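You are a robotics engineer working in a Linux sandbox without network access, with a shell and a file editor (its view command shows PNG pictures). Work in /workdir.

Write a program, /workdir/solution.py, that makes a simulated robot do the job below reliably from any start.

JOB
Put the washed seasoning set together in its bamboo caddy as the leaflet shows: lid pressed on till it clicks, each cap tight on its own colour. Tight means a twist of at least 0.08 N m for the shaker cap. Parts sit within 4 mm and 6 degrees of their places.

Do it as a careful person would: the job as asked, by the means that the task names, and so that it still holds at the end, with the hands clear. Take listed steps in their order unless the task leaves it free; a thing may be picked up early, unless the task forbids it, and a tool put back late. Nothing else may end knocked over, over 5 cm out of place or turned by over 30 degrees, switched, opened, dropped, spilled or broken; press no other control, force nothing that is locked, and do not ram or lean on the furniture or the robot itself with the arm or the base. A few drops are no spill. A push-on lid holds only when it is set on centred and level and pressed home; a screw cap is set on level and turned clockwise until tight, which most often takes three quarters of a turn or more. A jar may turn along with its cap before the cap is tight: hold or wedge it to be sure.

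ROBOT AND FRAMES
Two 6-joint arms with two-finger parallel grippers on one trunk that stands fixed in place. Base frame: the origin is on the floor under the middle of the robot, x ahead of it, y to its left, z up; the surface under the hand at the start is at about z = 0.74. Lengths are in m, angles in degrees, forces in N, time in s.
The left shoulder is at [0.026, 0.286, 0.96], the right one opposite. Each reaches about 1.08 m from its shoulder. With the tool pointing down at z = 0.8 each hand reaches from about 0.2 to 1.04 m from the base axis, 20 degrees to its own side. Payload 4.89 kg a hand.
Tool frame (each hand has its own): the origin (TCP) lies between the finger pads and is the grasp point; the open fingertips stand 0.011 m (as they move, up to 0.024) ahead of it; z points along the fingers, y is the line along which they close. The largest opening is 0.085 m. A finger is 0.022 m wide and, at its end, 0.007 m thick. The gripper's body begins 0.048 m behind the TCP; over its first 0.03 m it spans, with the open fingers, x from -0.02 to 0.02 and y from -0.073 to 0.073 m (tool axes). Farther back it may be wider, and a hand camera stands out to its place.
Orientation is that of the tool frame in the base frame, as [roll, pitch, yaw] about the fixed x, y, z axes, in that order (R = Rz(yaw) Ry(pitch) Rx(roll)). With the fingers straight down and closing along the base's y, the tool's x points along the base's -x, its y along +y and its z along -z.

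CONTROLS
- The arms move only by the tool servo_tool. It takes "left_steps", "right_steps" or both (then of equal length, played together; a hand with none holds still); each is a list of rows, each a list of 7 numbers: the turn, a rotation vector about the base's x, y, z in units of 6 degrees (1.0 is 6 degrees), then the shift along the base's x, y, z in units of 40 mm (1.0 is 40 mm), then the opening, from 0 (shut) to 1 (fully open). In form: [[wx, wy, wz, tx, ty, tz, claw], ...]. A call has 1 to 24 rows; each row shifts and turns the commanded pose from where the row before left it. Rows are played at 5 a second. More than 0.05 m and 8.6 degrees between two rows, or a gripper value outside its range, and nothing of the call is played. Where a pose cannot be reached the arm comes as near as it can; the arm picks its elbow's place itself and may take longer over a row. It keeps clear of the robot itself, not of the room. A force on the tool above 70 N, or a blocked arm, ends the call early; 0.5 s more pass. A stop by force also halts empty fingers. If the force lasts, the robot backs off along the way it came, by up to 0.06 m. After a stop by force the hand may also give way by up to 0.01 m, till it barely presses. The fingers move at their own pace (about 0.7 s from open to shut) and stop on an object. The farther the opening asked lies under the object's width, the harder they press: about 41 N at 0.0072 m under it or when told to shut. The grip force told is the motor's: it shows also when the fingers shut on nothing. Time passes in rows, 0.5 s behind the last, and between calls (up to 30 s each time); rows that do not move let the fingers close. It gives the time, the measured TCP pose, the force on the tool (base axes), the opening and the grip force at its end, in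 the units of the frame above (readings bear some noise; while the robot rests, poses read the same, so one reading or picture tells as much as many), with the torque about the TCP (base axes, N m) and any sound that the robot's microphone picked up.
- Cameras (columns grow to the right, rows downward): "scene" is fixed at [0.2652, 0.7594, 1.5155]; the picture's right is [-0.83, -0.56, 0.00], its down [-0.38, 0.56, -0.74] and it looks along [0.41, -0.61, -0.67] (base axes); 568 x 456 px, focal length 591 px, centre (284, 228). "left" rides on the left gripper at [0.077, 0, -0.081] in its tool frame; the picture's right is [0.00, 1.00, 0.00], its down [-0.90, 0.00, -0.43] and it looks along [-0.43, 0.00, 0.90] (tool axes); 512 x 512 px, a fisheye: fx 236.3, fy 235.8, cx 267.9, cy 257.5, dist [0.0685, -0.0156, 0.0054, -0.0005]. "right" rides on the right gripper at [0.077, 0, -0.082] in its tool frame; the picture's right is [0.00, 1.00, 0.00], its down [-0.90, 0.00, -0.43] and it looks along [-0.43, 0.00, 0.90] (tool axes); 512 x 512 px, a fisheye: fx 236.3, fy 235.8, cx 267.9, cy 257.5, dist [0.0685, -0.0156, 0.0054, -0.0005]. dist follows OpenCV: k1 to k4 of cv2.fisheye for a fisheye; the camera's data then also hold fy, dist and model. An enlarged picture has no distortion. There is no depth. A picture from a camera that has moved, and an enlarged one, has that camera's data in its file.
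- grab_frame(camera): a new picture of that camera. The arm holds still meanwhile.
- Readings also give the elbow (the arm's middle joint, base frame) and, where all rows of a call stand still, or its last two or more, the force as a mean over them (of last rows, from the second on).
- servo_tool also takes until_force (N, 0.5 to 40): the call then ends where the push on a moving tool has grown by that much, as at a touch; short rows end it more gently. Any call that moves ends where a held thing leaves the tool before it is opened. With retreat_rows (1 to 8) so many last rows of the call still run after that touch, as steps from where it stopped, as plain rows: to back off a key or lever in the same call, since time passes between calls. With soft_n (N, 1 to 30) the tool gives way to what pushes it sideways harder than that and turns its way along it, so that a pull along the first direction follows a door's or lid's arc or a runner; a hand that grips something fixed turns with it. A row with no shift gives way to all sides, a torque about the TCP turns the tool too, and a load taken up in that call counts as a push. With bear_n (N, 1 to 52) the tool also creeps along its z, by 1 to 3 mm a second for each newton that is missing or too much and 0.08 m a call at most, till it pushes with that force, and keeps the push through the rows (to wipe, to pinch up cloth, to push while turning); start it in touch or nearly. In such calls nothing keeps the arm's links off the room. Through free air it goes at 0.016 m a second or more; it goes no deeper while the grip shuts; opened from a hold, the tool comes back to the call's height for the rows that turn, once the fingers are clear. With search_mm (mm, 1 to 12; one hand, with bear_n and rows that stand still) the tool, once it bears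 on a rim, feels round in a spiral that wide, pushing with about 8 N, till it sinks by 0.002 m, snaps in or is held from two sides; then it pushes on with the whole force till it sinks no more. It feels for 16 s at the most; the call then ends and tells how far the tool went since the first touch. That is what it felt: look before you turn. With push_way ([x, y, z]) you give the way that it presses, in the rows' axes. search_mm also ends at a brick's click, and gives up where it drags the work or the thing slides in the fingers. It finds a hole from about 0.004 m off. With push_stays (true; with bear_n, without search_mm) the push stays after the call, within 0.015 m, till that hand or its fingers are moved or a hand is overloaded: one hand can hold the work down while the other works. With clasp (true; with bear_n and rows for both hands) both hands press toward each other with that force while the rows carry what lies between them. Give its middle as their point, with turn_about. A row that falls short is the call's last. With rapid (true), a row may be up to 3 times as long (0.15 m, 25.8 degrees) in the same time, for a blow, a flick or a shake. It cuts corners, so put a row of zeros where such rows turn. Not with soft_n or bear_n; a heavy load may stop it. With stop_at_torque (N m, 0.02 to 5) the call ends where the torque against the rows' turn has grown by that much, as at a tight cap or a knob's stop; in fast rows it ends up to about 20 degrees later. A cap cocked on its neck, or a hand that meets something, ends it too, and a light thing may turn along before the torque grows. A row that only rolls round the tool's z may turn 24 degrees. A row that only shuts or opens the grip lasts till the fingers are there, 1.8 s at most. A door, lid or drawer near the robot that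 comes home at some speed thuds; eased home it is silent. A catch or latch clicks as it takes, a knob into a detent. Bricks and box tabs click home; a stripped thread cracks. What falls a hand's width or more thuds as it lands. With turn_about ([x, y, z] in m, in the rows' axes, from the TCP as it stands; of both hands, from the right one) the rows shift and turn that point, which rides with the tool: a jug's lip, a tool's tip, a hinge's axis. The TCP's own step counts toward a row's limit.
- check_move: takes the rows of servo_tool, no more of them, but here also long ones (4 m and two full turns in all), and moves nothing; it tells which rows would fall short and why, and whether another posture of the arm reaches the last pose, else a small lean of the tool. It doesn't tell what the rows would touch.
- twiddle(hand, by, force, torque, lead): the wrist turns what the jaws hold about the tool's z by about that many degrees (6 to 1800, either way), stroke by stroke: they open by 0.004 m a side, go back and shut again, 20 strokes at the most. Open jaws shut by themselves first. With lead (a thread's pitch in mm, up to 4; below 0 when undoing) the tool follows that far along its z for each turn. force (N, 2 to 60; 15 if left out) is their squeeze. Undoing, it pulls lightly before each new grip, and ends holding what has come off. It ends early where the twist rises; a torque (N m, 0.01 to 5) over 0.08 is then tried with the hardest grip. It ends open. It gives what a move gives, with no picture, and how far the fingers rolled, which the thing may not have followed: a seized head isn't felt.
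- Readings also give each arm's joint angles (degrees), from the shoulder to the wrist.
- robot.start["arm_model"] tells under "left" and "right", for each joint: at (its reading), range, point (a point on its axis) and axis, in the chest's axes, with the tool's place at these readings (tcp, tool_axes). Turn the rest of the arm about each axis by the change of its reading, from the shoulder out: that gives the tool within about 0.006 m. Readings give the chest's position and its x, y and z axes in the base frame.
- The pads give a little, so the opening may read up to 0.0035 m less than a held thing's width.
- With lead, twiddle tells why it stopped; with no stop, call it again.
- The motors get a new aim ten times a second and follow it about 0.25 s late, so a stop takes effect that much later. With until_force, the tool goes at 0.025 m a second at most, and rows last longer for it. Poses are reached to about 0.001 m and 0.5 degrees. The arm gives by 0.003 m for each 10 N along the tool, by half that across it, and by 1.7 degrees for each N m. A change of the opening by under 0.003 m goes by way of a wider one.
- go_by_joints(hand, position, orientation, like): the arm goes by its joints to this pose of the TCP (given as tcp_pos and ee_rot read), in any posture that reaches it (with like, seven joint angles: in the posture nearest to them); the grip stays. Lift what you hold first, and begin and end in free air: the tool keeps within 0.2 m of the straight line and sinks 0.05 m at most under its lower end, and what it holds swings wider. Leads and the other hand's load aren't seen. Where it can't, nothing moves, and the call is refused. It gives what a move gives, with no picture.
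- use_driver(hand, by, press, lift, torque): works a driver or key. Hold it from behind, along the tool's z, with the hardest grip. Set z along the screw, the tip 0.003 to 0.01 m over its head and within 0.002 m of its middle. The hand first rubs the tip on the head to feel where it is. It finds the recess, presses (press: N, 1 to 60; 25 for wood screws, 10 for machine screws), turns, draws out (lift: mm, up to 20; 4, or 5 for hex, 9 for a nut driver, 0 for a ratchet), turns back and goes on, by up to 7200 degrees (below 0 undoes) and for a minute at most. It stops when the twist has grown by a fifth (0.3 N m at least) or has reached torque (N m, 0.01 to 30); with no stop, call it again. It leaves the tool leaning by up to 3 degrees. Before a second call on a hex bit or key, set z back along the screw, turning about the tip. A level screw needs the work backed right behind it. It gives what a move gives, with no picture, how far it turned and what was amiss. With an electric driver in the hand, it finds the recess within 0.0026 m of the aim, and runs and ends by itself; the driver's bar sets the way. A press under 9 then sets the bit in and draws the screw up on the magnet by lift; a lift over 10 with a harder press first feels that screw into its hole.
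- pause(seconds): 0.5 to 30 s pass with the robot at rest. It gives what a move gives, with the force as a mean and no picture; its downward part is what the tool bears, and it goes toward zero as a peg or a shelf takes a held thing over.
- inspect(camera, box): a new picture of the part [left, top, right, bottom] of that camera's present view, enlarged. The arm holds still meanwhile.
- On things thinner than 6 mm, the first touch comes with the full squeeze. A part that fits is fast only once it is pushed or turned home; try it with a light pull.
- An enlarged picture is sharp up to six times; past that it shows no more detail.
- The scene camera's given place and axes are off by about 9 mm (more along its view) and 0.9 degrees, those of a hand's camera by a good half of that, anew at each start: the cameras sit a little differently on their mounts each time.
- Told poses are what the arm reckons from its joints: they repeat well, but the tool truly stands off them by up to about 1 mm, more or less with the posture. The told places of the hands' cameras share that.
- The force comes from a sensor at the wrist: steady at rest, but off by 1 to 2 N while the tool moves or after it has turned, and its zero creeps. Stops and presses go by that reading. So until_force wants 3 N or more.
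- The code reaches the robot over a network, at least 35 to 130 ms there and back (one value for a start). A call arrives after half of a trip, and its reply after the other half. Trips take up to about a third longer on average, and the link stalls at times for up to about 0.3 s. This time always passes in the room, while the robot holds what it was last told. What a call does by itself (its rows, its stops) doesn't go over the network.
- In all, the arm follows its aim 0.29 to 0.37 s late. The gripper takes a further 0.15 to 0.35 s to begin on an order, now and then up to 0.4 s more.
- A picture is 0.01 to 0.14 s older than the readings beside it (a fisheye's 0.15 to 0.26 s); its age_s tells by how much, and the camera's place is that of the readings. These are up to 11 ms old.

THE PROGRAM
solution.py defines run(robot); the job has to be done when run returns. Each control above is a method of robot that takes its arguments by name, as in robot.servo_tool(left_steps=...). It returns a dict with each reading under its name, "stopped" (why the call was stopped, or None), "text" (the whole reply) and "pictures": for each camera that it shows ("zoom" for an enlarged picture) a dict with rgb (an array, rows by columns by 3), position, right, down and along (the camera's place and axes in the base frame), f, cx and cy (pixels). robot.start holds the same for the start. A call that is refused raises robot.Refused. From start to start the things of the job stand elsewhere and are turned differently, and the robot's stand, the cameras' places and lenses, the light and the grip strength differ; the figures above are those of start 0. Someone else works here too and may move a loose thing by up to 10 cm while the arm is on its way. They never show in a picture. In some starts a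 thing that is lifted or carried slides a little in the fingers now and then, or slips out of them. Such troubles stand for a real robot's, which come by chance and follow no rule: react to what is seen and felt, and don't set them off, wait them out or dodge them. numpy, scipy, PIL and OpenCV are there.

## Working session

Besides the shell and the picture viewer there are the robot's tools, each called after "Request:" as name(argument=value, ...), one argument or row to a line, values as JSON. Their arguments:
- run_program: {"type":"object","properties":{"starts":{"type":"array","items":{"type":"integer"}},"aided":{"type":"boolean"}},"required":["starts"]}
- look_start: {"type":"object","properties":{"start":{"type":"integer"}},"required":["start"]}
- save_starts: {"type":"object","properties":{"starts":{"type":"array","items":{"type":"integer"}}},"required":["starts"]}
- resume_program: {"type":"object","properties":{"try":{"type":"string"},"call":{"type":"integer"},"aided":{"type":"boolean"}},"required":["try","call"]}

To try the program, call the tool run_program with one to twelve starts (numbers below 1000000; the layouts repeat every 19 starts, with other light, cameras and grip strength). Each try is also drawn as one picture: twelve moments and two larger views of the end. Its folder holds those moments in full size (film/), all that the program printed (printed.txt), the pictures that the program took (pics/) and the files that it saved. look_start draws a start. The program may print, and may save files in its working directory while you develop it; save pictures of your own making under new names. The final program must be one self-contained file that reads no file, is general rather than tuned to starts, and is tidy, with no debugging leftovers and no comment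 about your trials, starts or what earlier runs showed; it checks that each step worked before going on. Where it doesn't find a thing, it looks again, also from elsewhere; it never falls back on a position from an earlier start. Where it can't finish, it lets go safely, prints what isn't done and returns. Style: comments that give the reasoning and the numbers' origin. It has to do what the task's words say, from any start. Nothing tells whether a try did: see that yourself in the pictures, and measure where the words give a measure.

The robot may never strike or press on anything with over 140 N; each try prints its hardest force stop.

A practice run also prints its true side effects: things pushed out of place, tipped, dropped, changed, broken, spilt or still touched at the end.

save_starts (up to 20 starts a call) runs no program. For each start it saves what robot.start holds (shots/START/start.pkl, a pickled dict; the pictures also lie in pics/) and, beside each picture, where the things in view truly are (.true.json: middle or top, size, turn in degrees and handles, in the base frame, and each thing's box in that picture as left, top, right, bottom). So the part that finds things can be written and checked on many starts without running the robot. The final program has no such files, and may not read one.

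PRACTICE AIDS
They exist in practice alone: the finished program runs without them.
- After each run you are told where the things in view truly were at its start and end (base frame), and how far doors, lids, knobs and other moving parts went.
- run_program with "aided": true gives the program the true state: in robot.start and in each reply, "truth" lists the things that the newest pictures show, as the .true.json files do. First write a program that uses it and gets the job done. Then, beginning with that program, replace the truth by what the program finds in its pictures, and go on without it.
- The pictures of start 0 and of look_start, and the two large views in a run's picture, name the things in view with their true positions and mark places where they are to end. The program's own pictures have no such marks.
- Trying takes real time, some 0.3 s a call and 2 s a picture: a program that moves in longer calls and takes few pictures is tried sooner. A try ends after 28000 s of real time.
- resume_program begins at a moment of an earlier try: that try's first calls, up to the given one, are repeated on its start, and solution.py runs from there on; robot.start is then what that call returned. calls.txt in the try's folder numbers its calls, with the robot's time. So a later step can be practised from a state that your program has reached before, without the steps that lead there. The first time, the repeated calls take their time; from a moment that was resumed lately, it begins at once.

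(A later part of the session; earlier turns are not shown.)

View /workdir/v/slips.png

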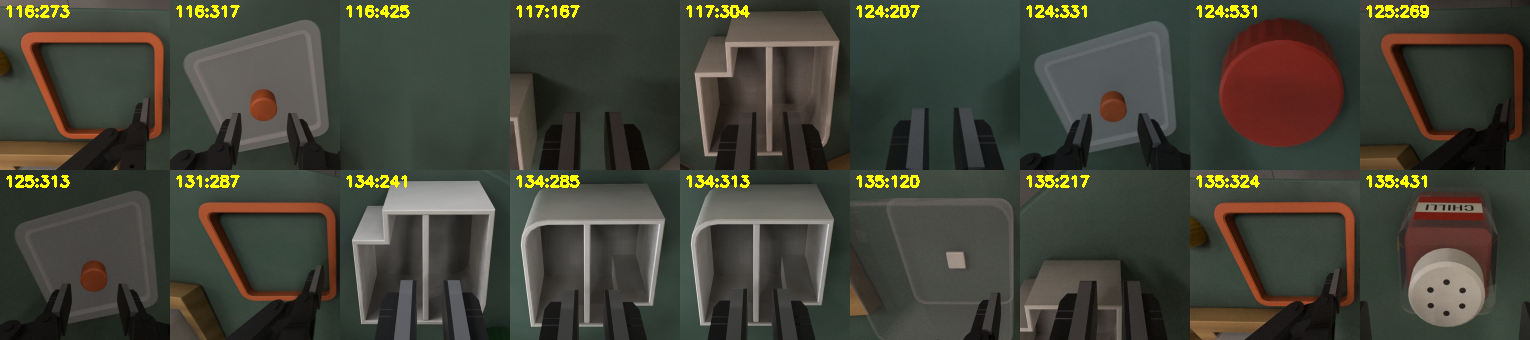

